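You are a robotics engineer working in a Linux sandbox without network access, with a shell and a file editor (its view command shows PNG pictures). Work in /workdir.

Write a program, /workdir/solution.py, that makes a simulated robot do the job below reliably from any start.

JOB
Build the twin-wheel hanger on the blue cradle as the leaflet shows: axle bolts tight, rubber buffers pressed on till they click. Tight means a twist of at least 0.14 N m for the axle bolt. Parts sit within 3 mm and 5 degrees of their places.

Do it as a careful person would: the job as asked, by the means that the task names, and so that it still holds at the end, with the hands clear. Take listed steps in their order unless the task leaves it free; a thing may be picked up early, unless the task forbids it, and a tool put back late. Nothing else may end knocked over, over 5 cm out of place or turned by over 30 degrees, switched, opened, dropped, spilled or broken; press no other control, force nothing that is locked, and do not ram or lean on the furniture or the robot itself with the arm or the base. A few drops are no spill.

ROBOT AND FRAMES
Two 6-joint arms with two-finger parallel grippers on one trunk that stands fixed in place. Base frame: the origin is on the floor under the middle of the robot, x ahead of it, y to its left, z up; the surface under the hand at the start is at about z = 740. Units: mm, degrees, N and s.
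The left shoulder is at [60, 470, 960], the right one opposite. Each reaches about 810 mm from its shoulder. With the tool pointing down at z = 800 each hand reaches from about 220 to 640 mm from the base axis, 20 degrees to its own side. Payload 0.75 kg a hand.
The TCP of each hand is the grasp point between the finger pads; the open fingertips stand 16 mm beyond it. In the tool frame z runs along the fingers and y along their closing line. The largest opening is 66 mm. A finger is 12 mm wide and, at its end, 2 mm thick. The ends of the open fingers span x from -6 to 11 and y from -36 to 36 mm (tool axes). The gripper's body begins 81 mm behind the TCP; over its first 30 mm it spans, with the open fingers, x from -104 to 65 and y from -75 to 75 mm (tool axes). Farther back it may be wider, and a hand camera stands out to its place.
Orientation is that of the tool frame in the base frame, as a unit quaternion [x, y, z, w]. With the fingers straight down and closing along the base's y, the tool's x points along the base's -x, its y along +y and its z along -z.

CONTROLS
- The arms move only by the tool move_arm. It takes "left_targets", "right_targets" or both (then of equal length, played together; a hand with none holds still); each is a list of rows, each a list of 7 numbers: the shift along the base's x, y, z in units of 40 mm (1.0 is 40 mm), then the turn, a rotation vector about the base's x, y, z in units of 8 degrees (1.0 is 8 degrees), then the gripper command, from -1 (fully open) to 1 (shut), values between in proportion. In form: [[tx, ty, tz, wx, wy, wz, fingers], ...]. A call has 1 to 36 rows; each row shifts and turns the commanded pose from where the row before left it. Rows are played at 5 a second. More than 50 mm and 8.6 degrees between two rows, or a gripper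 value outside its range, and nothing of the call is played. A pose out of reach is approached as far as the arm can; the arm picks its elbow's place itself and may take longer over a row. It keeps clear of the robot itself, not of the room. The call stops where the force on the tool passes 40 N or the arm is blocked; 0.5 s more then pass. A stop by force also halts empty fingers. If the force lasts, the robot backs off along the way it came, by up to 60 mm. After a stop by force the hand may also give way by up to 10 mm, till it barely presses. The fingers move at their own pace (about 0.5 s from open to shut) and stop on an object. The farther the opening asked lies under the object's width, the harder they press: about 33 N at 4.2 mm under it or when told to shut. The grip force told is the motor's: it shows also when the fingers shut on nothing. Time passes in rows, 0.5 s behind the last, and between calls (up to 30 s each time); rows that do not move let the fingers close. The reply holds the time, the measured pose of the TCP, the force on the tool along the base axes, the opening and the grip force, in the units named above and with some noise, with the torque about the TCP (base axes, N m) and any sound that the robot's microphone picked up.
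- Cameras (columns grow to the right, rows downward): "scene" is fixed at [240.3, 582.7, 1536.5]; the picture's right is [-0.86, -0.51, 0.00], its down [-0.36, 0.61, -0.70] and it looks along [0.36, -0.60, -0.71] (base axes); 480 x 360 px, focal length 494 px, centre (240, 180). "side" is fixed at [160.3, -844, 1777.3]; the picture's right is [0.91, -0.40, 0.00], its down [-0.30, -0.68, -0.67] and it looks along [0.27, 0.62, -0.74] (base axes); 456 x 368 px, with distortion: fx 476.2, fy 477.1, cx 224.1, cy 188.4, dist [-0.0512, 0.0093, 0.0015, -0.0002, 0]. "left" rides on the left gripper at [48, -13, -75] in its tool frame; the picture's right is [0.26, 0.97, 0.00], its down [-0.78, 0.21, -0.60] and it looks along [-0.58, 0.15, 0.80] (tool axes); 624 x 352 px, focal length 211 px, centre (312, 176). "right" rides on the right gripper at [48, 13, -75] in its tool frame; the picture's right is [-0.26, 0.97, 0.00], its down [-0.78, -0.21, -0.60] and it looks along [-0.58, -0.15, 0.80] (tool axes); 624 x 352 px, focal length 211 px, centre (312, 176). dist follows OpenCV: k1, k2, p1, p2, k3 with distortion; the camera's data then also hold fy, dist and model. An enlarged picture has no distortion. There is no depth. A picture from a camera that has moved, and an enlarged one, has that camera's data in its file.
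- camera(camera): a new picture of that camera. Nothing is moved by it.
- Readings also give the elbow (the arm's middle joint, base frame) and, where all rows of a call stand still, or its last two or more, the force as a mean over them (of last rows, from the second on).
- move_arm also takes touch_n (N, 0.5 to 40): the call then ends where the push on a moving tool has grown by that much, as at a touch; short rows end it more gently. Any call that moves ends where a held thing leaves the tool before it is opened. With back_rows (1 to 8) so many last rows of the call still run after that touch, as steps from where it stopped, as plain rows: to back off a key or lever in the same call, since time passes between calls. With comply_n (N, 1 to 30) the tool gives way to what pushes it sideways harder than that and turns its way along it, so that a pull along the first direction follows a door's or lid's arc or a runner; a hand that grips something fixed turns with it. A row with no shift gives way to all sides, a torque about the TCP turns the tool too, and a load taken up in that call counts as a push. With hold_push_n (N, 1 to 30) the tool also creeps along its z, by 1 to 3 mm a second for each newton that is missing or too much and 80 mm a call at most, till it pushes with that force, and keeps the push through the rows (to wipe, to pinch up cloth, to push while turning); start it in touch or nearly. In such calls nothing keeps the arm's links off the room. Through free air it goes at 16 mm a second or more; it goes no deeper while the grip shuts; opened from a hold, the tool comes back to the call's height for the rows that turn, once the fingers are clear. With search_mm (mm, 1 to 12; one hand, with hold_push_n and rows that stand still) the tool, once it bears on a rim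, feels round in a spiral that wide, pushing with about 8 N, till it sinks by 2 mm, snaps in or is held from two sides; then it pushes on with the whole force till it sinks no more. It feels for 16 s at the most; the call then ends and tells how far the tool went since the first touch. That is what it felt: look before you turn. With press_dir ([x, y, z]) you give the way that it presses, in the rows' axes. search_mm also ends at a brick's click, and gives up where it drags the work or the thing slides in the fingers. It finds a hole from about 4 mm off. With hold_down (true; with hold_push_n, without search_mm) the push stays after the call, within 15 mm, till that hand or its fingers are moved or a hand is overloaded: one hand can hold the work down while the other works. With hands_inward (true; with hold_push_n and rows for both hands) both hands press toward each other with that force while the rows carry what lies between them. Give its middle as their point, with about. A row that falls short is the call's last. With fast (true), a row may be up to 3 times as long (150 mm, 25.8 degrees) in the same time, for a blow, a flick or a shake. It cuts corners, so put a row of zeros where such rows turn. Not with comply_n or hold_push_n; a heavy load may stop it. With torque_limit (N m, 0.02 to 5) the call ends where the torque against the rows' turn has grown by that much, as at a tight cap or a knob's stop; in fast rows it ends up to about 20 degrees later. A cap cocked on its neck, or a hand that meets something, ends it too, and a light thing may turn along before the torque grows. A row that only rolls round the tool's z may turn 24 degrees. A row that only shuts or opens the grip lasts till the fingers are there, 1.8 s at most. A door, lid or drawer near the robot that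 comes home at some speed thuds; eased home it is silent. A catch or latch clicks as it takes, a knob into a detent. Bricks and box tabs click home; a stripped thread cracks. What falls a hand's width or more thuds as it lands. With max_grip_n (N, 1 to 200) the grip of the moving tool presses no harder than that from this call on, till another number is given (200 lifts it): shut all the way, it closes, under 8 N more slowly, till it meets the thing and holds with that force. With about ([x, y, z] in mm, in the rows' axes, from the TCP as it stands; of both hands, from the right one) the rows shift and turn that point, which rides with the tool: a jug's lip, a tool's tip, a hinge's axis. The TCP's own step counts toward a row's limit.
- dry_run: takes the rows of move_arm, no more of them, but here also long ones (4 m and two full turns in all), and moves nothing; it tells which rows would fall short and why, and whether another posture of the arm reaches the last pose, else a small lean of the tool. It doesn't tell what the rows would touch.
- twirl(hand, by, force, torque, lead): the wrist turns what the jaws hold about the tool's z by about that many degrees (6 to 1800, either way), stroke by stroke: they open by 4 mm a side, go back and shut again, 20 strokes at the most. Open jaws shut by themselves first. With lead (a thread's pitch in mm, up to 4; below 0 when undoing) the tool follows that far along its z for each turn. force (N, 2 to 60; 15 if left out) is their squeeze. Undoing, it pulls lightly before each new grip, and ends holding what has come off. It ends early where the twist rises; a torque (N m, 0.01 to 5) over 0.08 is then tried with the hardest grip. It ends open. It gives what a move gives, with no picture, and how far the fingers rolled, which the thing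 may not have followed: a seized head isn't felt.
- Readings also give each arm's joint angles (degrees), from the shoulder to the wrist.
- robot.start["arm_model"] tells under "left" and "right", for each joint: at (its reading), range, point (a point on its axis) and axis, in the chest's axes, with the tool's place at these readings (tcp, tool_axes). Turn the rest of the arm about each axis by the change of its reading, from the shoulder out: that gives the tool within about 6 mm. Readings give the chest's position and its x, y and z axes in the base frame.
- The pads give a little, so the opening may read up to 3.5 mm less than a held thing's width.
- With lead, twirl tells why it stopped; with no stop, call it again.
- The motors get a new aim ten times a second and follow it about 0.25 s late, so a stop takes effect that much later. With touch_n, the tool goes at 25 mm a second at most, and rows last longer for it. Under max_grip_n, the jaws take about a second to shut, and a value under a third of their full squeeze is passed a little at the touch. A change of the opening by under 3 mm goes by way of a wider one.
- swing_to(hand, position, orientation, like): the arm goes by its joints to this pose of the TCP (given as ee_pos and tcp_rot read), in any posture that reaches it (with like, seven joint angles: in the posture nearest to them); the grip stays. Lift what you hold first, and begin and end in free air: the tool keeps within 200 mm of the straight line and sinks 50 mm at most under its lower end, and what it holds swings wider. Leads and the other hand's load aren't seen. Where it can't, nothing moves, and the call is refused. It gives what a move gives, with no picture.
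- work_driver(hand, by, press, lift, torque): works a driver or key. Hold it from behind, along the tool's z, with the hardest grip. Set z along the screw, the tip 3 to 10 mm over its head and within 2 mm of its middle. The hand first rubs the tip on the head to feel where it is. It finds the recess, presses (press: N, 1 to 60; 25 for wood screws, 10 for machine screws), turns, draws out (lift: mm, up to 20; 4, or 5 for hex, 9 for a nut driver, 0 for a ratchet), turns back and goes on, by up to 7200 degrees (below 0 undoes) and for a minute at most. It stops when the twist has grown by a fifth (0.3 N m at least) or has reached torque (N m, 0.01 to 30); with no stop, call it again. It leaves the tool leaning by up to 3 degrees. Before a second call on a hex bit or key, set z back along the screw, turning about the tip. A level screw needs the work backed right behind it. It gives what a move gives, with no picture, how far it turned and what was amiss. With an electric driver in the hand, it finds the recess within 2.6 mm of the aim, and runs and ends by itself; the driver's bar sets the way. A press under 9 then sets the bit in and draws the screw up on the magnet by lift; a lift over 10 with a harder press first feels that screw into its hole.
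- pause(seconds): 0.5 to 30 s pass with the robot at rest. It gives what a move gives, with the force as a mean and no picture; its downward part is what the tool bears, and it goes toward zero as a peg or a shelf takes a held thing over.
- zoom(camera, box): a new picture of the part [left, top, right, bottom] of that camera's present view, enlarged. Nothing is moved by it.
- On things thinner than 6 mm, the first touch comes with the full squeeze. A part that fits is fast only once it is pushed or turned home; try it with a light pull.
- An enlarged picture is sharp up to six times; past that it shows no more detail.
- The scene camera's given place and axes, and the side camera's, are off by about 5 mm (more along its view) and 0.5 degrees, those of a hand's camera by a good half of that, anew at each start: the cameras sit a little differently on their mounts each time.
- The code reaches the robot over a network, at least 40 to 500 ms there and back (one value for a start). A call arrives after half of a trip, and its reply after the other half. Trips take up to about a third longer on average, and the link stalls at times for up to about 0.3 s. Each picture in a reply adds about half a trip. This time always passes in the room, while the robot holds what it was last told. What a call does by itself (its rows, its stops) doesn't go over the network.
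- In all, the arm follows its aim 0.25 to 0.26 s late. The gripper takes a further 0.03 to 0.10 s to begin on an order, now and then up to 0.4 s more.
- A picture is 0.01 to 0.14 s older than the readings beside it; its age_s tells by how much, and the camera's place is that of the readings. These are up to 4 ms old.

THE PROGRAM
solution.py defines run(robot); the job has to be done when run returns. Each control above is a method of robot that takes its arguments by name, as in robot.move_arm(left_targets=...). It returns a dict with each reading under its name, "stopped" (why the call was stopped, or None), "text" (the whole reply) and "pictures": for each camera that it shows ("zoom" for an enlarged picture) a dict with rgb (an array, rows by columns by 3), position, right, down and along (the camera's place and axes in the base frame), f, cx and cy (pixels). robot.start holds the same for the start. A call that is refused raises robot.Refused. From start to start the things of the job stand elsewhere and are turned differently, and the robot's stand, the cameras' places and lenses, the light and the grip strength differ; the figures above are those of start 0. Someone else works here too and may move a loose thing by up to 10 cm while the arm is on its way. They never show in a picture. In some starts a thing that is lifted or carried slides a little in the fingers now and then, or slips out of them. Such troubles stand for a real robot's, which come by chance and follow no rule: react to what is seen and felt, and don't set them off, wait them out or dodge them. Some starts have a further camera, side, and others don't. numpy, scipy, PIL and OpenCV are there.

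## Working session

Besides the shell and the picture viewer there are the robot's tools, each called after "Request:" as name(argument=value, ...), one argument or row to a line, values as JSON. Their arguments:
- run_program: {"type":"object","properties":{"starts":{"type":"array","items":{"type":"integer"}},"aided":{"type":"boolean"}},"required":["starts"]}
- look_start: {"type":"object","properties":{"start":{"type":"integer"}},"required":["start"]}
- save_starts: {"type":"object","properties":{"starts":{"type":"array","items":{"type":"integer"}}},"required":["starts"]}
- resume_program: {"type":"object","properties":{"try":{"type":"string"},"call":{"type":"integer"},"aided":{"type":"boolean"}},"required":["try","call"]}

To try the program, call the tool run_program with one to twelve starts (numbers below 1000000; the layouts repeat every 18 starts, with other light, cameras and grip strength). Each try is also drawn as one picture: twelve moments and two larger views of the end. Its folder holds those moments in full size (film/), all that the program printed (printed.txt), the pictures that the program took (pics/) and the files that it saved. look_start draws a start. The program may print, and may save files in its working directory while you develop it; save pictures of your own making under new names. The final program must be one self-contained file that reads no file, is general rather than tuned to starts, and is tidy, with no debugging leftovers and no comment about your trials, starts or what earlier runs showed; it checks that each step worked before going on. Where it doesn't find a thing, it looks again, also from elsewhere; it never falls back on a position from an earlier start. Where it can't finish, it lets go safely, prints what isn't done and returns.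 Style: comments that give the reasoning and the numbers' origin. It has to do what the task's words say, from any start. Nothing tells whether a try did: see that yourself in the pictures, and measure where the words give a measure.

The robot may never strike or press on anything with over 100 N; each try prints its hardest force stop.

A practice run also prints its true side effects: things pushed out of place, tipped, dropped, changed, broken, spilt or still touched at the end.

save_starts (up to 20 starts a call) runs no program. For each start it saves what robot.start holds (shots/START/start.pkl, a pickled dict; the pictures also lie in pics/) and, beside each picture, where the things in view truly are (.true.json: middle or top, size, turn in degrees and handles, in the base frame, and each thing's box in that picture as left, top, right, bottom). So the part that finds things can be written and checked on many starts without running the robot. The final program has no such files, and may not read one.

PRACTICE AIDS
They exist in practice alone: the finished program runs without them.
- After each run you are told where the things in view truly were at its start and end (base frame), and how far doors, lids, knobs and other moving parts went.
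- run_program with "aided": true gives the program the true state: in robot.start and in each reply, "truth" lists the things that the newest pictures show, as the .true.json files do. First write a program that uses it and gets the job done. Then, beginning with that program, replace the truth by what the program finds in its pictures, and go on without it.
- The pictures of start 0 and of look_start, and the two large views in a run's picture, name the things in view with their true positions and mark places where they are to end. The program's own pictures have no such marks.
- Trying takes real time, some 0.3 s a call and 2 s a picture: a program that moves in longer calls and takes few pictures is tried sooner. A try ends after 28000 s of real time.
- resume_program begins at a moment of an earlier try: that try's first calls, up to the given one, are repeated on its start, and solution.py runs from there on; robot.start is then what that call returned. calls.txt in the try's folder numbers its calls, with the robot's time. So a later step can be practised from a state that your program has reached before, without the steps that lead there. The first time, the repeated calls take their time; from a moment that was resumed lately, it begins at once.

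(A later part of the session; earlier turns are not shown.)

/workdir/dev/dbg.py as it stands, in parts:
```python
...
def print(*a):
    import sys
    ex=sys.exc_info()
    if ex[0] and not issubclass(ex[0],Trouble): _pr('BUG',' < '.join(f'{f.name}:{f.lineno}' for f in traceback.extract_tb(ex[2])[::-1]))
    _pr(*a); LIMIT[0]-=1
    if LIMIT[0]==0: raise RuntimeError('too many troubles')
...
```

Request:
run_program(
  starts=[342,356,359,360,361,365,368,369,370,371,373,374],
)

```text
start 342: the program ran to its end; ended at 1367 s after 868 calls; force stops 0; side effects: none; picture: runs/043_start342/film.png
truly, at the start (base frame, mm): hanger frame middle [592.0, 225.0, 767.0], turned -76.0 degrees; nylon wheel middle [421.0, 29.0, 749.0], turned 155.0 degrees; brass bush middle [598.0, -167.0, 773.0], turned -84.0 degrees; axle washer middle [548.0, -172.0, 770.0], turned -84.0 degrees; nylon wheel middle [410.0, -346.0, 749.0], turned 171.0 degrees; brass bush middle [603.0, -219.0, 773.0], turned -84.0 degrees; axle washer middle [553.0, -224.0, 770.0], turned -84.0 degrees; axle bolt middle [581.0, -300.0, 747.0], turned -135.0 degrees; rubber buffer middle [498.0, -177.0, 769.0], turned -84.0 degrees; axle bolt middle [407.0, -231.0, 747.0], turned -14.0 degrees; rubber buffer middle [503.0, -229.0, 769.0], turned -84.0 degrees; nylon guide middle [485.0, -395.0, 753.0], turned -84.0 degrees; coil spring middle [395.0, -430.0, 751.0], turned -95.0 degrees; nylon guide middle [475.0, -455.0, 753.0], turned -98.0 degrees; latch plate middle [595.0, -435.0, 749.0], turned -87.0 degrees; axle board middle [575.0, -195.0, 756.0], turned -84.0 degrees
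truly, at the end (base frame, mm): hanger frame middle [536.0, 0.0, 770.0], turned -90.0 degrees; nylon wheel middle [585.0, 49.0, 769.0], turned 110.0 degrees; brass bush middle [585.0, 49.0, 773.0], turned 48.0 degrees; axle washer middle [585.0, 49.0, 788.0], turned -133.0 degrees; nylon wheel middle [584.0, -51.0, 769.0], turned 7.0 degrees; brass bush middle [584.0, -50.0, 773.0], turned -137.0 degrees; axle washer middle [584.0, -51.0, 788.0], turned -151.0 degrees; axle bolt middle [584.0, -51.0, 778.0], turned 75.0 degrees; rubber buffer middle [585.0, 105.0, 770.0], turned 158.0 degrees; axle bolt middle [585.0, 49.0, 778.0], turned 95.0 degrees; rubber buffer middle [584.0, -107.0, 770.0], turned 154.0 degrees; coil spring middle [395.0, -430.0, 751.0], turned -95.0 degrees; anti-jump disc middle [395.0, 530.0, 749.0], turned -90.0 degrees; anti-jump disc middle [410.0, 450.0, 749.0], turned -90.0 degrees; nylon guide middle [475.0, -455.0, 753.0], turned -98.0 degrees; nylon guide middle [485.0, -395.0, 753.0], turned -84.0 degrees
The hanger is built.

start 356: the program ran to its end; ended at 2194 s after 1209 calls; force stops 0; side effects: none; picture: runs/043_start356/film.png
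truly, at the start (base frame, mm): hanger frame middle [448.0, 411.0, 766.0], turned 141.0 degrees; nylon wheel middle [330.0, 93.0, 749.0], turned -90.0 degrees; brass bush middle [548.0, -40.0, 773.0], turned -89.0 degrees; axle washer middle [498.0, -40.0, 770.0], turned -89.0 degrees; nylon wheel middle [431.0, -172.0, 749.0], turned 98.0 degrees; brass bush middle [549.0, -92.0, 773.0], turned -89.0 degrees; axle washer middle [499.0, -92.0, 770.0], turned -89.0 degrees; axle bolt middle [649.0, -159.0, 747.0], turned 91.0 degrees; rubber buffer middle [448.0, -41.0, 769.0], turned -89.0 degrees; axle bolt middle [294.0, -150.0, 747.0], turned 127.0 degrees; rubber buffer middle [449.0, -93.0, 769.0], turned -89.0 degrees; coil spring middle [345.0, -280.0, 751.0], turned -95.0 degrees; nylon guide middle [435.0, -245.0, 753.0], turned -84.0 degrees; nylon guide middle [425.0, -305.0, 753.0], turned -98.0 degrees; axle board middle [523.0, -66.0, 756.0], turned -89.0 degrees; latch plate middle [545.0, -285.0, 749.0], turned -87.0 degrees
truly, at the end (base frame, mm): hanger frame middle [487.0, 149.0, 770.0], turned -90.0 degrees; nylon wheel middle [535.0, 200.0, 769.0], turned -160.0 degrees; brass bush middle [535.0, 200.0, 773.0], turned -37.0 degrees; axle washer middle [535.0, 200.0, 788.0], turned -60.0 degrees; nylon wheel middle [536.0, 99.0, 769.0], turned -23.0 degrees; brass bush middle [536.0, 99.0, 773.0], turned -103.0 degrees; axle washer middle [536.0, 100.0, 788.0], turned -40.0 degrees; axle bolt middle [536.0, 199.0, 778.0], turned 120.0 degrees; rubber buffer middle [536.0, 255.0, 770.0], turned -47.0 degrees; axle bolt middle [536.0, 99.0, 778.0], turned 127.0 degrees; rubber buffer middle [536.0, 43.0, 770.0], turned -61.0 degrees; latch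 bar middle [345.0, -480.0, 746.0], turned -88.0 degrees; frame rest middle [411.0, 391.0, 746.0], turned 179.0 degrees; wax pot middle [460.0, 585.0, 763.0], turned -90.0 degrees; nylon guide middle [425.0, -305.0, 753.0], turned -98.0 degrees; coil spring middle [345.0, -280.0, 751.0], turned -95.0 degrees
put the frame on its pins: the left arm was stopped in row 19 (left hand): the held thing left the tool; the commanded pose is now the measured one
put the frame on its pins: the frame is not where it was expected
put the frame on its pins: the left arm was stopped in row 1 (left hand): the held thing left the tool; the commanded pose is now the measured one
slide in the left wheel: there is no way to grip the wheel
The hanger is built.

start 359: the program ran to its end; ended at 1290 s after 927 calls; force stops 0; side effects: none; picture: runs/043_start359/film.png
truly, at the start (base frame, mm): hanger frame middle [410.0, 271.0, 772.0], turned 164.0 degrees; nylon wheel middle [315.0, 0.0, 749.0], turned -30.0 degrees; brass bush middle [447.0, -141.0, 773.0], turned -100.0 degrees; axle washer middle [398.0, -132.0, 770.0], turned -100.0 degrees; nylon wheel middle [288.0, -296.0, 749.0], turned -40.0 degrees; brass bush middle [438.0, -192.0, 773.0], turned -100.0 degrees; axle washer middle [389.0, -183.0, 770.0], turned -100.0 degrees; axle bolt middle [658.0, -232.0, 747.0], turned -26.0 degrees; rubber buffer middle [349.0, -123.0, 769.0], turned -100.0 degrees; axle bolt middle [592.0, -230.0, 747.0], turned 69.0 degrees; rubber buffer middle [340.0, -174.0, 769.0], turned -100.0 degrees; axle board middle [418.0, -162.0, 756.0], turned -100.0 degrees; nylon guide middle [385.0, -345.0, 753.0], turned -84.0 degrees; coil spring middle [295.0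, -380.0, 751.0], turned -95.0 degrees; nylon guide middle [375.0, -405.0, 753.0], turned -98.0 degrees; latch plate middle [495.0, -385.0, 749.0], turned -87.0 degrees
truly, at the end (base frame, mm): hanger frame middle [436.0, 50.0, 770.0], turned -90.0 degrees; nylon wheel middle [485.0, 100.0, 769.0], turned 133.0 degrees; brass bush middle [485.0, 100.0, 773.0], turned 22.0 degrees; axle washer middle [485.0, 100.0, 788.0], turned -24.0 degrees; nylon wheel middle [485.0, 0.0, 769.0], turned 171.0 degrees; brass bush middle [485.0, 0.0, 773.0], turned -7.0 degrees; axle washer middle [485.0, 0.0, 788.0], turned -83.0 degrees; axle bolt middle [485.0, 0.0, 778.0], turned 91.0 degrees; rubber buffer middle [485.0, 156.0, 770.0], turned 5.0 degrees; axle bolt middle [485.0, 100.0, 778.0], turned 105.0 degrees; rubber buffer middle [484.0, -56.0, 770.0], turned 130.0 degrees; anti-jump disc middle [310.0, 500.0, 749.0], turned -90.0 degrees; wax pot middle [410.0, 485.0, 763.0], turned -90.0 degrees; nylon guide middle [375.0, -405.0, 753.0], turned -98.0 degrees; coil spring middle [295.0, -380.0, 751.0], turned -95.0 degrees; latch bar middle [295.0, -580.0, 746.0], turned -88.0 degrees
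put in the left bush: the bush is not where it was expected
put in the right bolt: the bolt has turned in the fingers
The hanger is built.

start 360: the program ran to its end; ended at 1345 s after 886 calls; force stops 0; side effects: none; picture: runs/043_start360/film.png
truly, at the start (base frame, mm): hanger frame middle [592.0, 225.0, 767.0], turned -76.0 degrees; nylon wheel middle [421.0, 29.0, 749.0], turned 155.0 degrees; brass bush middle [598.0, -167.0, 773.0], turned -84.0 degrees; axle washer middle [548.0, -172.0, 770.0], turned -84.0 degrees; nylon wheel middle [410.0, -346.0, 749.0], turned 171.0 degrees; brass bush middle [603.0, -219.0, 773.0], turned -84.0 degrees; axle washer middle [553.0, -224.0, 770.0], turned -84.0 degrees; axle bolt middle [581.0, -300.0, 747.0], turned -135.0 degrees; rubber buffer middle [498.0, -177.0, 769.0], turned -84.0 degrees; axle bolt middle [407.0, -231.0, 747.0], turned -14.0 degrees; rubber buffer middle [503.0, -229.0, 769.0], turned -84.0 degrees; coil spring middle [395.0, -430.0, 751.0], turned -95.0 degrees; nylon guide middle [485.0, -395.0, 753.0], turned -84.0 degrees; nylon guide middle [475.0, -455.0, 753.0], turned -98.0 degrees; axle board middle [575.0, -195.0, 756.0], turned -84.0 degrees
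truly, at the end (base frame, mm): hanger frame middle [536.0, 0.0, 770.0], turned -90.0 degrees; nylon wheel middle [585.0, 50.0, 769.0], turned 113.0 degrees; brass bush middle [585.0, 51.0, 773.0], turned 47.0 degrees; axle washer middle [585.0, 51.0, 788.0], turned -110.0 degrees; nylon wheel middle [585.0, -49.0, 769.0], turned 24.0 degrees; brass bush middle [585.0, -49.0, 773.0], turned -102.0 degrees; axle washer middle [585.0, -49.0, 788.0], turned -141.0 degrees; axle bolt middle [585.0, -49.0, 778.0], turned 75.0 degrees; rubber buffer middle [584.0, 107.0, 770.0], turned 153.0 degrees; axle bolt middle [584.0, 51.0, 778.0], turned 127.0 degrees; rubber buffer middle [585.0, -105.0, 770.0], turned 155.0 degrees; coil spring middle [395.0, -430.0, 751.0], turned -95.0 degrees; nylon guide middle [475.0, -455.0, 753.0], turned -98.0 degrees; nylon guide middle [485.0, -395.0, 753.0], turned -84.0 degrees; latch bar middle [395.0, -630.0, 746.0], turned -88.0 degrees; latch plate middle [595.0, -435.0, 749.0], turned -87.0 degrees
put in the right bolt: the bolt does not go into its hole
The hanger is built.

start 361: the program ran to its end; ended at 1390 s after 783 calls; force stops 0; side effects: none; picture: runs/043_start361/film.png
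truly, at the start (base frame, mm): hanger frame middle [495.0, 217.0, 765.0], turned -2.0 degrees; nylon wheel middle [346.0, 19.0, 749.0], turned 120.0 degrees; brass bush middle [524.0, -217.0, 773.0], turned -90.0 degrees; axle washer middle [474.0, -217.0, 770.0], turned -90.0 degrees; nylon wheel middle [349.0, -135.0, 749.0], turned -159.0 degrees; brass bush middle [524.0, -269.0, 773.0], turned -90.0 degrees; axle washer middle [474.0, -269.0, 770.0], turned -90.0 degrees; axle bolt middle [450.0, -148.0, 747.0], turned 5.0 degrees; rubber buffer middle [424.0, -217.0, 769.0], turned -90.0 degrees; axle bolt middle [343.0, -289.0, 747.0], turned 40.0 degrees; rubber buffer middle [424.0, -269.0, 769.0], turned -90.0 degrees; nylon guide middle [435.0, -395.0, 753.0], turned -84.0 degrees; axle board middle [499.0, -243.0, 756.0], turned -90.0 degrees; coil spring middle [345.0, -430.0, 751.0], turned -95.0 degrees; nylon guide middle [425.0, -455.0, 753.0], turned -98.0 degrees; latch plate middle [545.0, -435.0, 749.0], turned -87.0 degrees
truly, at the end (base frame, mm): hanger frame middle [486.0, 0.0, 770.0], turned -90.0 degrees; nylon wheel middle [535.0, 50.0, 769.0], turned -116.0 degrees; axle washer middle [535.0, 50.0, 788.0], turned -163.0 degrees; nylon wheel middle [535.0, -50.0, 769.0], turned 21.0 degrees; brass bush middle [535.0, -49.0, 773.0], turned -167.0 degrees; axle washer middle [535.0, -50.0, 788.0], turned 43.0 degrees; axle bolt middle [535.0, 50.0, 778.0], turned 132.0 degrees; rubber buffer middle [535.0, 106.0, 770.0], turned -139.0 degrees; axle bolt middle [535.0, -50.0, 778.0], turned 149.0 degrees; rubber buffer middle [535.0, -106.0, 770.0], turned 145.0 degrees; anti-jump disc middle [360.0, 450.0, 749.0], turned -90.0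 degrees; coil spring middle [345.0, -430.0, 751.0], turned -95.0 degrees; anti-jump disc middle [345.0, 530.0, 749.0], turned -90.0 degrees; nylon guide middle [425.0, -455.0, 753.0], turned -98.0 degrees; wax pot middle [460.0, 435.0, 763.0], turned -90.0 degrees; nylon guide middle [435.0, -395.0, 753.0], turned -84.0 degrees
The hanger is built.

start 365: the program ran to its end; ended at 1457 s after 941 calls; force stops 0; side effects: none; picture: runs/043_start365/film.png
truly, at the start (base frame, mm): hanger frame middle [374.0, 264.0, 765.0], turned 52.0 degrees; nylon wheel middle [318.0, 45.0, 749.0], turned -171.0 degrees; brass bush middle [565.0, -157.0, 773.0], turned -83.0 degrees; axle washer middle [515.0, -163.0, 770.0], turned -83.0 degrees; nylon wheel middle [362.0, -92.0, 749.0], turned 1.0 degrees; brass bush middle [571.0, -209.0, 773.0], turned -83.0 degrees; axle washer middle [521.0, -214.0, 770.0], turned -83.0 degrees; axle bolt middle [298.0, -187.0, 747.0], turned 35.0 degrees; rubber buffer middle [466.0, -168.0, 769.0], turned -83.0 degrees; axle bolt middle [596.0, -17.0, 747.0], turned 18.0 degrees; rubber buffer middle [472.0, -220.0, 769.0], turned -83.0 degrees; nylon guide middle [435.0, -345.0, 753.0], turned -84.0 degrees; coil spring middle [345.0, -380.0, 751.0], turned -95.0 degrees; nylon guide middle [425.0, -405.0, 753.0], turned -98.0 degrees; frame rest middle [421.0, 293.0, 746.0], turned -176.0 degrees; axle board middle [543.0, -186.0, 756.0], turned -83.0 degrees
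truly, at the end (base frame, mm): hanger frame middle [486.0, 50.0, 770.0], turned -90.0 degrees; nylon wheel middle [535.0, 100.0, 769.0], turned 6.0 degrees; brass bush middle [535.0, 99.0, 773.0], turned 14.0 degrees; axle washer middle [535.0, 99.0, 788.0], turned -100.0 degrees; nylon wheel middle [534.0, 0.0, 769.0], turned 94.0 degrees; brass bush middle [534.0, -1.0, 773.0], turned -19.0 degrees; axle washer middle [534.0, -1.0, 788.0], turned -12.0 degrees; axle bolt middle [534.0, -1.0, 778.0], turned 153.0 degrees; rubber buffer middle [535.0, 155.0, 770.0], turned -160.0 degrees; axle bolt middle [535.0, 99.0, 778.0], turned -66.0 degrees; rubber buffer middle [534.0, -57.0, 770.0], turned 79.0 degrees; anti-jump disc middle [360.0, 500.0, 749.0], turned -90.0 degrees; coil spring middle [345.0, -380.0, 751.0], turned -95.0 degrees; latch bar middle [345.0, -580.0, 746.0], turned -88.0 degrees; anti-jump disc middle [345.0, 580.0, 749.0], turned -90.0 degrees; wax pot middle [460.0, 485.0, 763.0], turned -90.0 degrees
The hanger is built.

start 368: the program ran to its end; ended at 1397 s after 956 calls; force stops 0; side effects: none; picture: runs/043_start368/film.png
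truly, at the start (base frame, mm): hanger frame middle [519.0, 212.0, 766.0], turned 174.0 degrees; nylon wheel middle [343.0, -165.0, 749.0], turned -58.0 degrees; brass bush middle [540.0, -194.0, 773.0], turned -91.0 degrees; axle washer middle [490.0, -194.0, 770.0], turned -91.0 degrees; nylon wheel middle [318.0, -268.0, 749.0], turned -159.0 degrees; brass bush middle [539.0, -246.0, 773.0], turned -91.0 degrees; axle washer middle [489.0, -246.0, 770.0], turned -91.0 degrees; axle bolt middle [613.0, -331.0, 747.0], turned 166.0 degrees; rubber buffer middle [440.0, -193.0, 769.0], turned -91.0 degrees; axle bolt middle [602.0, 12.0, 747.0], turned -35.0 degrees; rubber buffer middle [439.0, -245.0, 769.0], turned -91.0 degrees; frame rest middle [544.0, 215.0, 746.0], turned -163.0 degrees; nylon guide middle [435.0, -395.0, 753.0], turned -84.0 degrees; coil spring middle [345.0, -430.0, 751.0], turned -95.0 degrees; nylon guide middle [425.0, -455.0, 753.0], turned -98.0 degrees; axle board middle [514.0, -220.0, 756.0], turned -91.0 degrees
truly, at the end (base frame, mm): hanger frame middle [487.0, 0.0, 770.0], turned -90.0 degrees; nylon wheel middle [536.0, 50.0, 769.0], turned -1.0 degrees; brass bush middle [535.0, 50.0, 773.0], turned -26.0 degrees; axle washer middle [535.0, 50.0, 788.0], turned -40.0 degrees; nylon wheel middle [535.0, -50.0, 769.0], turned -29.0 degrees; brass bush middle [535.0, -50.0, 773.0], turned -5.0 degrees; axle washer middle [535.0, -50.0, 788.0], turned 26.0 degrees; axle bolt middle [535.0, -50.0, 778.0], turned 46.0 degrees; rubber buffer middle [535.0, 106.0, 770.0], turned -38.0 degrees; axle bolt middle [535.0, 50.0, 778.0], turned 75.0 degrees; rubber buffer middle [536.0, -106.0, 770.0], turned 124.0 degrees;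 coil spring middle [345.0, -430.0, 751.0], turned -95.0 degrees; anti-jump disc middle [345.0, 530.0, 749.0], turned -90.0 degrees; anti-jump disc middle [360.0, 450.0, 749.0], turned -90.0 degrees; nylon guide middle [425.0, -455.0, 753.0], turned -98.0 degrees; nylon guide middle [435.0, -395.0, 753.0], turned -84.0 degrees
lay on the left washer: the washer is not in line with its bush
The hanger is built.

start 369: the program ran to its end; ended at 1454 s after 885 calls; force stops 0; side effects: none; picture: runs/043_start369/film.png
truly, at the start (base frame, mm): hanger frame middle [445.0, 238.0, 761.0], turned 67.0 degrees; nylon wheel middle [310.0, 9.0, 749.0], turned 135.0 degrees; brass bush middle [482.0, -203.0, 773.0], turned -73.0 degrees; axle washer middle [434.0, -218.0, 770.0], turned -73.0 degrees; nylon wheel middle [284.0, -297.0, 749.0], turned -13.0 degrees; brass bush middle [497.0, -253.0, 773.0], turned -73.0 degrees; axle washer middle [449.0, -268.0, 770.0], turned -73.0 degrees; axle bolt middle [341.0, -110.0, 747.0], turned -171.0 degrees; rubber buffer middle [386.0, -233.0, 769.0], turned -73.0 degrees; axle bolt middle [584.0, -36.0, 747.0], turned -165.0 degrees; rubber buffer middle [402.0, -282.0, 769.0], turned -73.0 degrees; frame rest middle [364.0, 244.0, 746.0], turned 161.0 degrees; nylon guide middle [385.0, -395.0, 753.0], turned -84.0 degrees; nylon guide middle [375.0, -455.0, 753.0], turned -98.0 degrees; latch plate middle [495.0, -435.0, 749.0], turned -87.0 degrees; axle board middle [466.0, -235.0, 756.0], turned -73.0 degrees
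truly, at the end (base frame, mm): hanger frame middle [437.0, 0.0, 770.0], turned -90.0 degrees; nylon wheel middle [485.0, 51.0, 769.0], turned -79.0 degrees; axle washer middle [485.0, 51.0, 788.0], turned 16.0 degrees; nylon wheel middle [486.0, -49.0, 769.0], turned 138.0 degrees; brass bush middle [486.0, -49.0, 773.0], turned 35.0 degrees; axle washer middle [486.0, -49.0, 788.0], turned 48.0 degrees; axle bolt middle [486.0, -49.0, 778.0], turned 53.0 degrees; rubber buffer middle [485.0, 107.0, 770.0], turned -163.0 degrees; axle bolt middle [485.0, 51.0, 778.0], turned 75.0 degrees; rubber buffer middle [486.0, -105.0, 770.0], turned 55.0 degrees; anti-jump disc middle [310.0, 450.0, 749.0], turned -90.0 degrees; nylon guide middle [375.0, -455.0, 753.0], turned -98.0 degrees; wax pot middle [410.0, 435.0, 763.0], turned -90.0 degrees; coil spring middle [295.0, -430.0, 751.0], turned -95.0 degrees; anti-jump disc middle [295.0, 530.0, 749.0], turned -90.0 degrees; floor guide middle [410.0, 525.0, 757.0], turned -102.0 degrees
The hanger is built.

start 370: the program ran to its end; ended at 2012 s after 1165 calls; force stops 0; side effects: none; picture: runs/043_start370/film.png
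truly, at the start (base frame, mm): hanger frame middle [410.0, 296.0, 766.0], turned -172.0 degrees; nylon wheel middle [395.0, 73.0, 749.0], turned -31.0 degrees; brass bush middle [590.0, -149.0, 773.0], turned -90.0 degrees; axle washer middle [540.0, -149.0, 770.0], turned -90.0 degrees; nylon wheel middle [417.0, -296.0, 749.0], turned 114.0 degrees; brass bush middle [590.0, -201.0, 773.0], turned -90.0 degrees; axle washer middle [540.0, -201.0, 770.0], turned -90.0 degrees; axle bolt middle [723.0, -187.0, 747.0], turned -15.0 degrees; rubber buffer middle [490.0, -149.0, 769.0], turned -90.0 degrees; axle bolt middle [597.0, -82.0, 747.0], turned -83.0 degrees; rubber buffer middle [490.0, -201.0, 769.0], turned -90.0 degrees; coil spring middle [395.0, -380.0, 751.0], turned -95.0 degrees; nylon guide middle [485.0, -345.0, 753.0], turned -84.0 degrees; frame rest middle [409.0, 304.0, 746.0], turned -172.0 degrees; axle board middle [565.0, -175.0, 756.0], turned -90.0 degrees; nylon guide middle [475.0, -405.0, 753.0], turned -98.0 degrees
truly, at the end (base frame, mm): hanger frame middle [537.0, 50.0, 770.0], turned -90.0 degrees; nylon wheel middle [585.0, 100.0, 769.0], turned 101.0 degrees; brass bush middle [585.0, 101.0, 773.0], turned 6.0 degrees; axle washer middle [585.0, 101.0, 788.0], turned 5.0 degrees; nylon wheel middle [585.0, 0.0, 769.0], turned -27.0 degrees; brass bush middle [585.0, 0.0, 773.0], turned -54.0 degrees; axle washer middle [585.0, 0.0, 788.0], turned -45.0 degrees; axle bolt middle [586.0, 1.0, 778.0], turned 86.0 degrees; rubber buffer middle [585.0, 157.0, 770.0], turned -7.0 degrees; axle bolt middle [585.0, 101.0, 778.0], turned 33.0 degrees; rubber buffer middle [586.0, -55.0, 770.0], turned 31.0 degrees; anti-jump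 disc middle [410.0, 500.0, 749.0], turned -90.0 degrees; coil spring middle [395.0, -380.0, 751.0], turned -95.0 degrees; latch bar middle [395.0, -580.0, 746.0], turned -88.0 degrees; anti-jump disc middle [395.0, 580.0, 749.0], turned -90.0 degrees; nylon guide middle [475.0, -405.0, 753.0], turned -98.0 degrees
put the frame on its pins: the frame is not to be found
put the frame on its pins: the frame is not to be found
put the frame on its pins: the frame is not to be found
put in the left bush: the left arm was stopped in row 10 (left hand): the held thing left the tool; the commanded pose is now the measured one
put in the left bush: the right arm was stopped in row 9 (right hand): the held thing left the tool; the commanded pose is now the measured one
put in the left bolt: the fingers do not get down round the bolt
The hanger is built.

start 371: the program ran to its end; ended at 1353 s after 922 calls; force stops 0; side effects: none; picture: runs/043_start371/film.png
truly, at the start (base frame, mm): hanger frame middle [435.0, 234.0, 766.0], turned 162.0 degrees; nylon wheel middle [338.0, -176.0, 749.0], turned 0.0 degrees; brass bush middle [540.0, -249.0, 773.0], turned -90.0 degrees; axle washer middle [490.0, -249.0, 770.0], turned -90.0 degrees; nylon wheel middle [325.0, -367.0, 749.0], turned 118.0 degrees; brass bush middle [540.0, -301.0, 773.0], turned -90.0 degrees; axle washer middle [490.0, -301.0, 770.0], turned -90.0 degrees; axle bolt middle [349.0, -250.0, 747.0], turned -152.0 degrees; rubber buffer middle [440.0, -249.0, 769.0], turned -90.0 degrees; axle bolt middle [419.0, -195.0, 747.0], turned 115.0 degrees; rubber buffer middle [440.0, -301.0, 769.0], turned -90.0 degrees; nylon guide middle [435.0, -445.0, 753.0], turned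 -84.0 degrees; coil spring middle [345.0, -480.0, 751.0], turned -95.0 degrees; nylon guide middle [425.0, -505.0, 753.0], turned -98.0 degrees; axle board middle [515.0, -275.0, 756.0], turned -90.0 degrees; latch plate middle [545.0, -485.0, 749.0], turned -87.0 degrees
truly, at the end (base frame, mm): hanger frame middle [487.0, -50.0, 770.0], turned -89.0 degrees; nylon wheel middle [535.0, 0.0, 769.0], turned 107.0 degrees; brass bush middle [535.0, 0.0, 773.0], turned 62.0 degrees; axle washer middle [535.0, 1.0, 788.0], turned -52.0 degrees; nylon wheel middle [535.0, -100.0, 769.0], turned -73.0 degrees; brass bush middle [536.0, -99.0, 773.0], turned 5.0 degrees; axle washer middle [536.0, -99.0, 788.0], turned 32.0 degrees; axle bolt middle [536.0, -100.0, 778.0], turned 50.0 degrees; rubber buffer middle [535.0, 56.0, 770.0], turned 85.0 degrees; axle bolt middle [535.0, 0.0, 778.0], turned 70.0 degrees; rubber buffer middle [536.0, -156.0, 770.0], turned 153.0 degrees; coil spring middle [345.0, -480.0, 751.0], turned -95.0 degrees; anti-jump disc middle [345.0, 480.0, 749.0], turned -90.0 degrees; anti-jump disc middle [360.0, 400.0, 749.0], turned -90.0 degrees; nylon guide middle [425.0, -505.0, 753.0], turned -98.0 degrees; nylon guide middle [435.0, -445.0, 753.0], turned -84.0 degrees
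put in the left bush: the right arm was stopped in row 17 (right hand): the held thing left the tool; the commanded pose is now the measured one
put in the left bolt: the grip on the bolt failed
The hanger is built.

start 373: the program ran to its end; ended at 1429 s after 887 calls; force stops 0; side effects: none; picture: runs/043_start373/film.png
truly, at the start (base frame, mm): hanger frame middle [467.0, 227.0, 766.0], turned 30.0 degrees; nylon wheel middle [340.0, -93.0, 749.0], turned 50.0 degrees; brass bush middle [515.0, -208.0, 773.0], turned -74.0 degrees; axle washer middle [467.0, -222.0, 770.0], turned -74.0 degrees; nylon wheel middle [318.0, -272.0, 749.0], turned -131.0 degrees; brass bush middle [530.0, -258.0, 773.0], turned -74.0 degrees; axle washer middle [482.0, -272.0, 770.0], turned -74.0 degrees; axle bolt middle [555.0, -147.0, 747.0], turned -153.0 degrees; rubber buffer middle [419.0, -236.0, 769.0], turned -74.0 degrees; axle bolt middle [595.0, 49.0, 747.0], turned 158.0 degrees; rubber buffer middle [434.0, -285.0, 769.0], turned -74.0 degrees; nylon guide middle [435.0, -395.0, 753.0], turned -84.0 degrees; coil spring middle [345.0, -430.0, 751.0], turned -95.0 degrees; nylon guide middle [425.0, -455.0, 753.0], turned -98.0 degrees; frame rest middle [429.0, 223.0, 746.0], turned -178.0 degrees; axle board middle [498.0, -240.0, 756.0], turned -74.0 degrees
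truly, at the end (base frame, mm): hanger frame middle [486.0, 0.0, 770.0], turned -90.0 degrees; nylon wheel middle [535.0, 50.0, 769.0], turned 115.0 degrees; brass bush middle [535.0, 51.0, 773.0], turned 12.0 degrees; axle washer middle [535.0, 51.0, 788.0], turned -154.0 degrees; nylon wheel middle [535.0, -50.0, 769.0], turned 35.0 degrees; brass bush middle [535.0, -50.0, 773.0], turned 20.0 degrees; axle washer middle [535.0, -50.0, 788.0], turned 54.0 degrees; axle bolt middle [535.0, -50.0, 778.0], turned 65.0 degrees; rubber buffer middle [534.0, 106.0, 770.0], turned 72.0 degrees; axle bolt middle [535.0, 50.0, 778.0], turned 135.0 degrees; rubber buffer middle [535.0, -106.0, 770.0], turned 82.0 degrees; coil spring middle [345.0, -430.0, 751.0], turned -95.0 degrees; anti-jump disc middle [345.0, 530.0, 749.0], turned -90.0 degrees; anti-jump disc middle [360.0, 450.0, 749.0], turned -90.0 degrees; nylon guide middle [425.0, -455.0, 753.0], turned -98.0 degrees; nylon guide middle [435.0, -395.0, 753.0], turned -84.0 degrees
put in the left bolt: the fingers do not get down round the bolt
put in the right bolt: the grip on the bolt failed
The hanger is built.

start 374: the program ran to its end; ended at 1273 s after 886 calls; force stops 0; side effects: none; picture: runs/043_start374/film.png
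truly, at the start (base frame, mm): hanger frame middle [448.0, 411.0, 766.0], turned 141.0 degrees; nylon wheel middle [330.0, 93.0, 749.0], turned -90.0 degrees; brass bush middle [548.0, -40.0, 773.0], turned -89.0 degrees; axle washer middle [498.0, -40.0, 770.0], turned -89.0 degrees; nylon wheel middle [431.0, -172.0, 749.0], turned 98.0 degrees; brass bush middle [549.0, -92.0, 773.0], turned -89.0 degrees; axle washer middle [499.0, -92.0, 770.0], turned -89.0 degrees; axle bolt middle [649.0, -159.0, 747.0], turned 91.0 degrees; rubber buffer middle [448.0, -41.0, 769.0], turned -89.0 degrees; axle bolt middle [294.0, -150.0, 747.0], turned 127.0 degrees; rubber buffer middle [449.0, -93.0, 769.0], turned -89.0 degrees; coil spring middle [345.0, -280.0, 751.0], turned -95.0 degrees; nylon guide middle [435.0, -245.0, 753.0], turned -84.0 degrees; nylon guide middle [425.0, -305.0, 753.0], turned -98.0 degrees; axle board middle [523.0, -66.0, 756.0], turned -89.0 degrees; frame rest middle [412.0, 392.0, 746.0], turned 179.0 degrees
truly, at the end (base frame, mm): hanger frame middle [486.0, 150.0, 770.0], turned -90.0 degrees; nylon wheel middle [535.0, 200.0, 769.0], turned -163.0 degrees; brass bush middle [535.0, 200.0, 773.0], turned -52.0 degrees; axle washer middle [535.0, 200.0, 788.0], turned -47.0 degrees; nylon wheel middle [534.0, 101.0, 769.0], turned -17.0 degrees; brass bush middle [535.0, 101.0, 773.0], turned -106.0 degrees; axle washer middle [535.0, 101.0, 788.0], turned -29.0 degrees; axle bolt middle [535.0, 200.0, 778.0], turned 132.0 degrees; rubber buffer middle [535.0, 256.0, 770.0], turned -45.0 degrees; axle bolt middle [534.0, 100.0, 778.0], turned 113.0 degrees; rubber buffer middle [534.0, 44.0, 770.0], turned -56.0 degrees;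 latch bar middle [345.0, -480.0, 746.0], turned -88.0 degrees; frame rest middle [412.0, 392.0, 746.0], turned 179.0 degrees; wax pot middle [460.0, 585.0, 763.0], turned -90.0 degrees; nylon guide middle [425.0, -305.0, 753.0], turned -98.0 degrees; coil spring middle [345.0, -280.0, 751.0], turned -95.0 degrees
The hanger is built.
```

View /workdir/runs/043_start361/film.png

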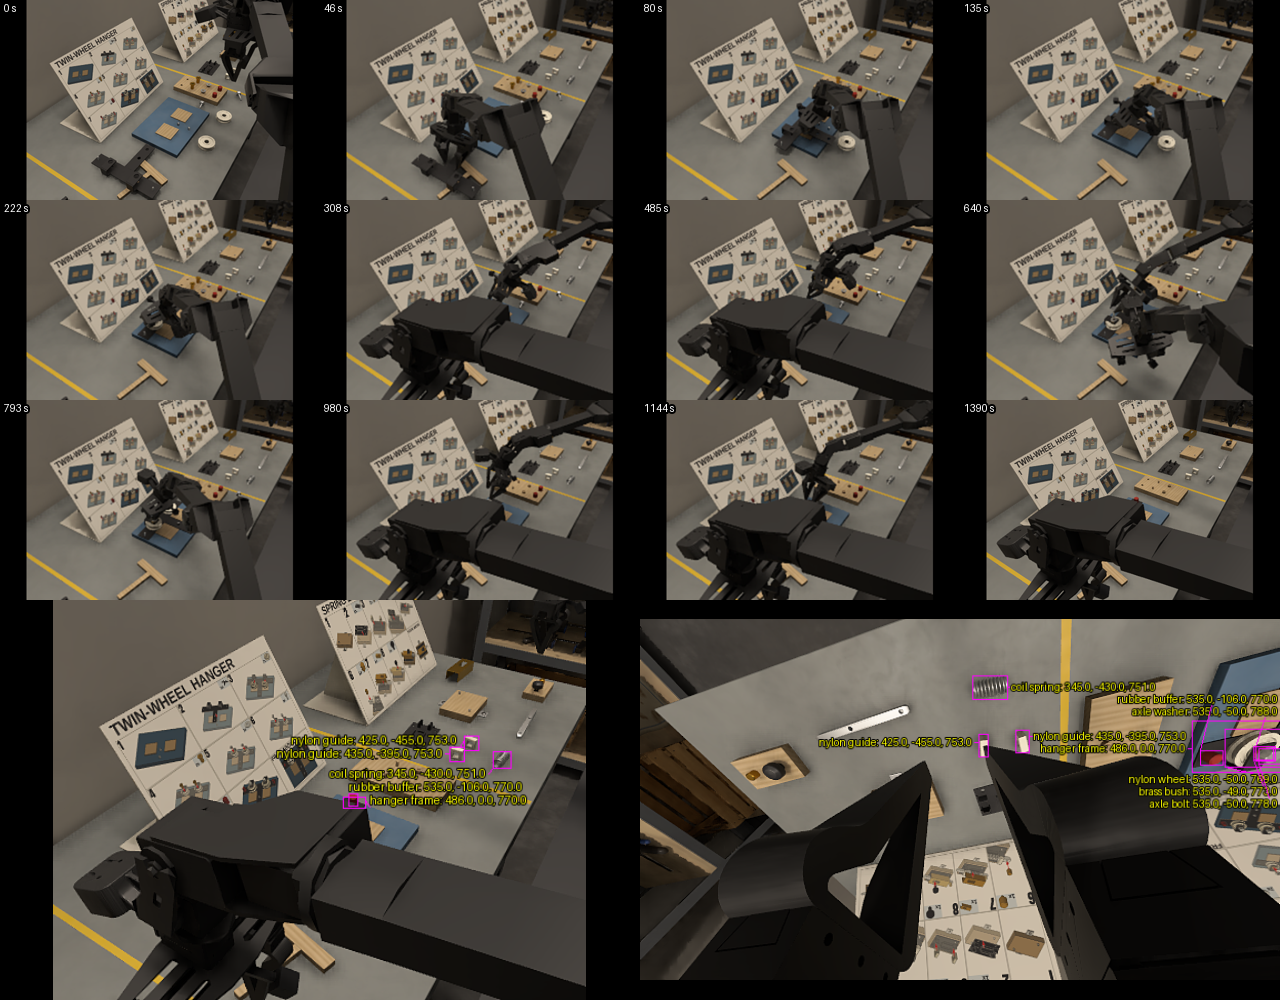

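```bash
cd /workdir && md5sum solution.py /tmp/sol_043.py && python3 - <<'E'
import glob,cv2,numpy as np
ims=[]
for s in (361,369):
    fs=sorted(glob.glob(f'/workdir/runs/043_start{s}/pics/*zoom*.png'),key=lambda f:int(f.split('/')[-1].split('_')[0]))
    print(s,len(fs),[f.split('/')[-1] for f in fs[-14:]])
    for f in fs[-14::2][:6]:
        im=cv2.resize(cv2.imread(f),(468,264)); cv2.putText(im,f"{s} {f.split('/')[-1]}",(5,18),0,0.55,(0,255,255),2); ims.append(im)
M=np.vstack([np.hstack(ims[i:i+3]) for i in range(0,12,3)]); cv2.imwrite('/workdir/dev/m.png',M)
E
grep -nE "note\(|mark\(|open\(|truth|start [0-9]|trial" solution.py | head; grep -n "print(" solution.py
```

```text
87623d6b554ffc97c389460760a7b43d  solution.py
87623d6b554ffc97c389460760a7b43d  /tmp/sol_043.py
361 88 ['621_zoom.png', '627_zoom.png', '719_zoom.png', '723_zoom.png', '748_zoom.png', '760_zoom.png', '765_zoom.png', '767_zoom.png', '793_zoom.png', '797_zoom.png', '807_zoom.png', '812_zoom.png', '814_zoom.png', '844_zoom.png']
369 102 ['730_zoom.png', '735_zoom.png', '819_zoom.png', '822_zoom.png', '850_zoom.png', '861_zoom.png', '865_zoom.png', '867_zoom.png', '898_zoom.png', '902_zoom.png', '914_zoom.png', '918_zoom.png', '920_zoom.png', '945_zoom.png']
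974:def footprint(body, yaw):
1018:    return best_places(votes(view, body, z, known), {yaw: footprint(body, yaw) for yaw in yaws}, z, 0.35)
1532:        templates = {yaw: np.maximum(footprint(self.rest, yaw), 0) for yaw in range(0, 360, 4)}
2442:                print(f'{words}: {trouble}')
2454:    print('Not done: ' + '; '.join(left) if left else 'The hanger is built.')
```

View /workdir/dev/m.png

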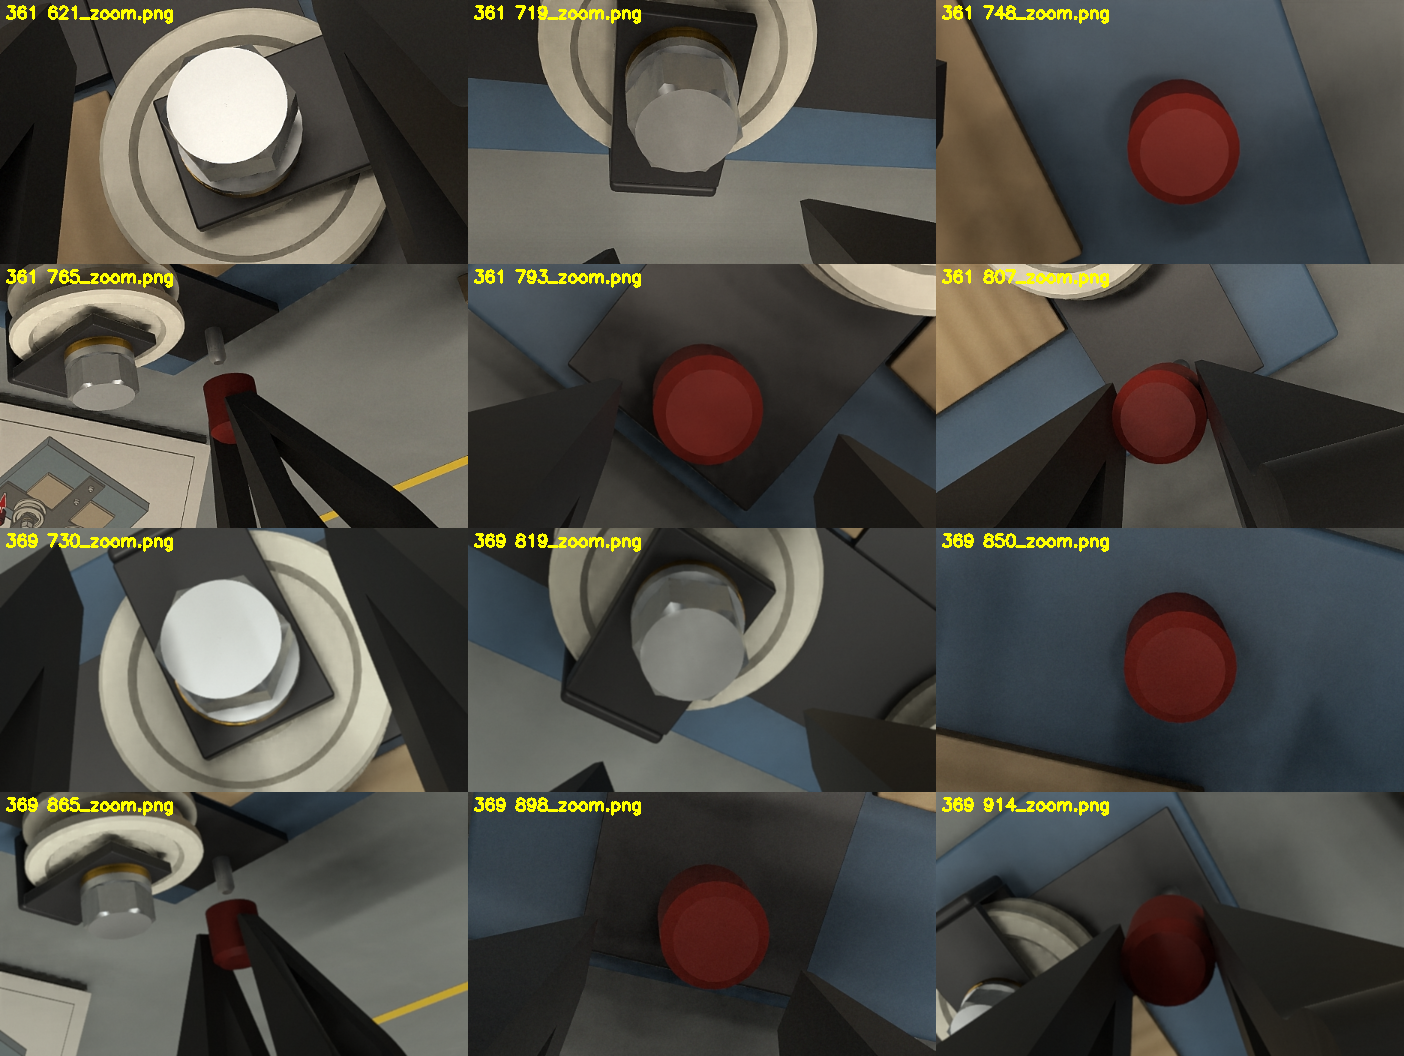

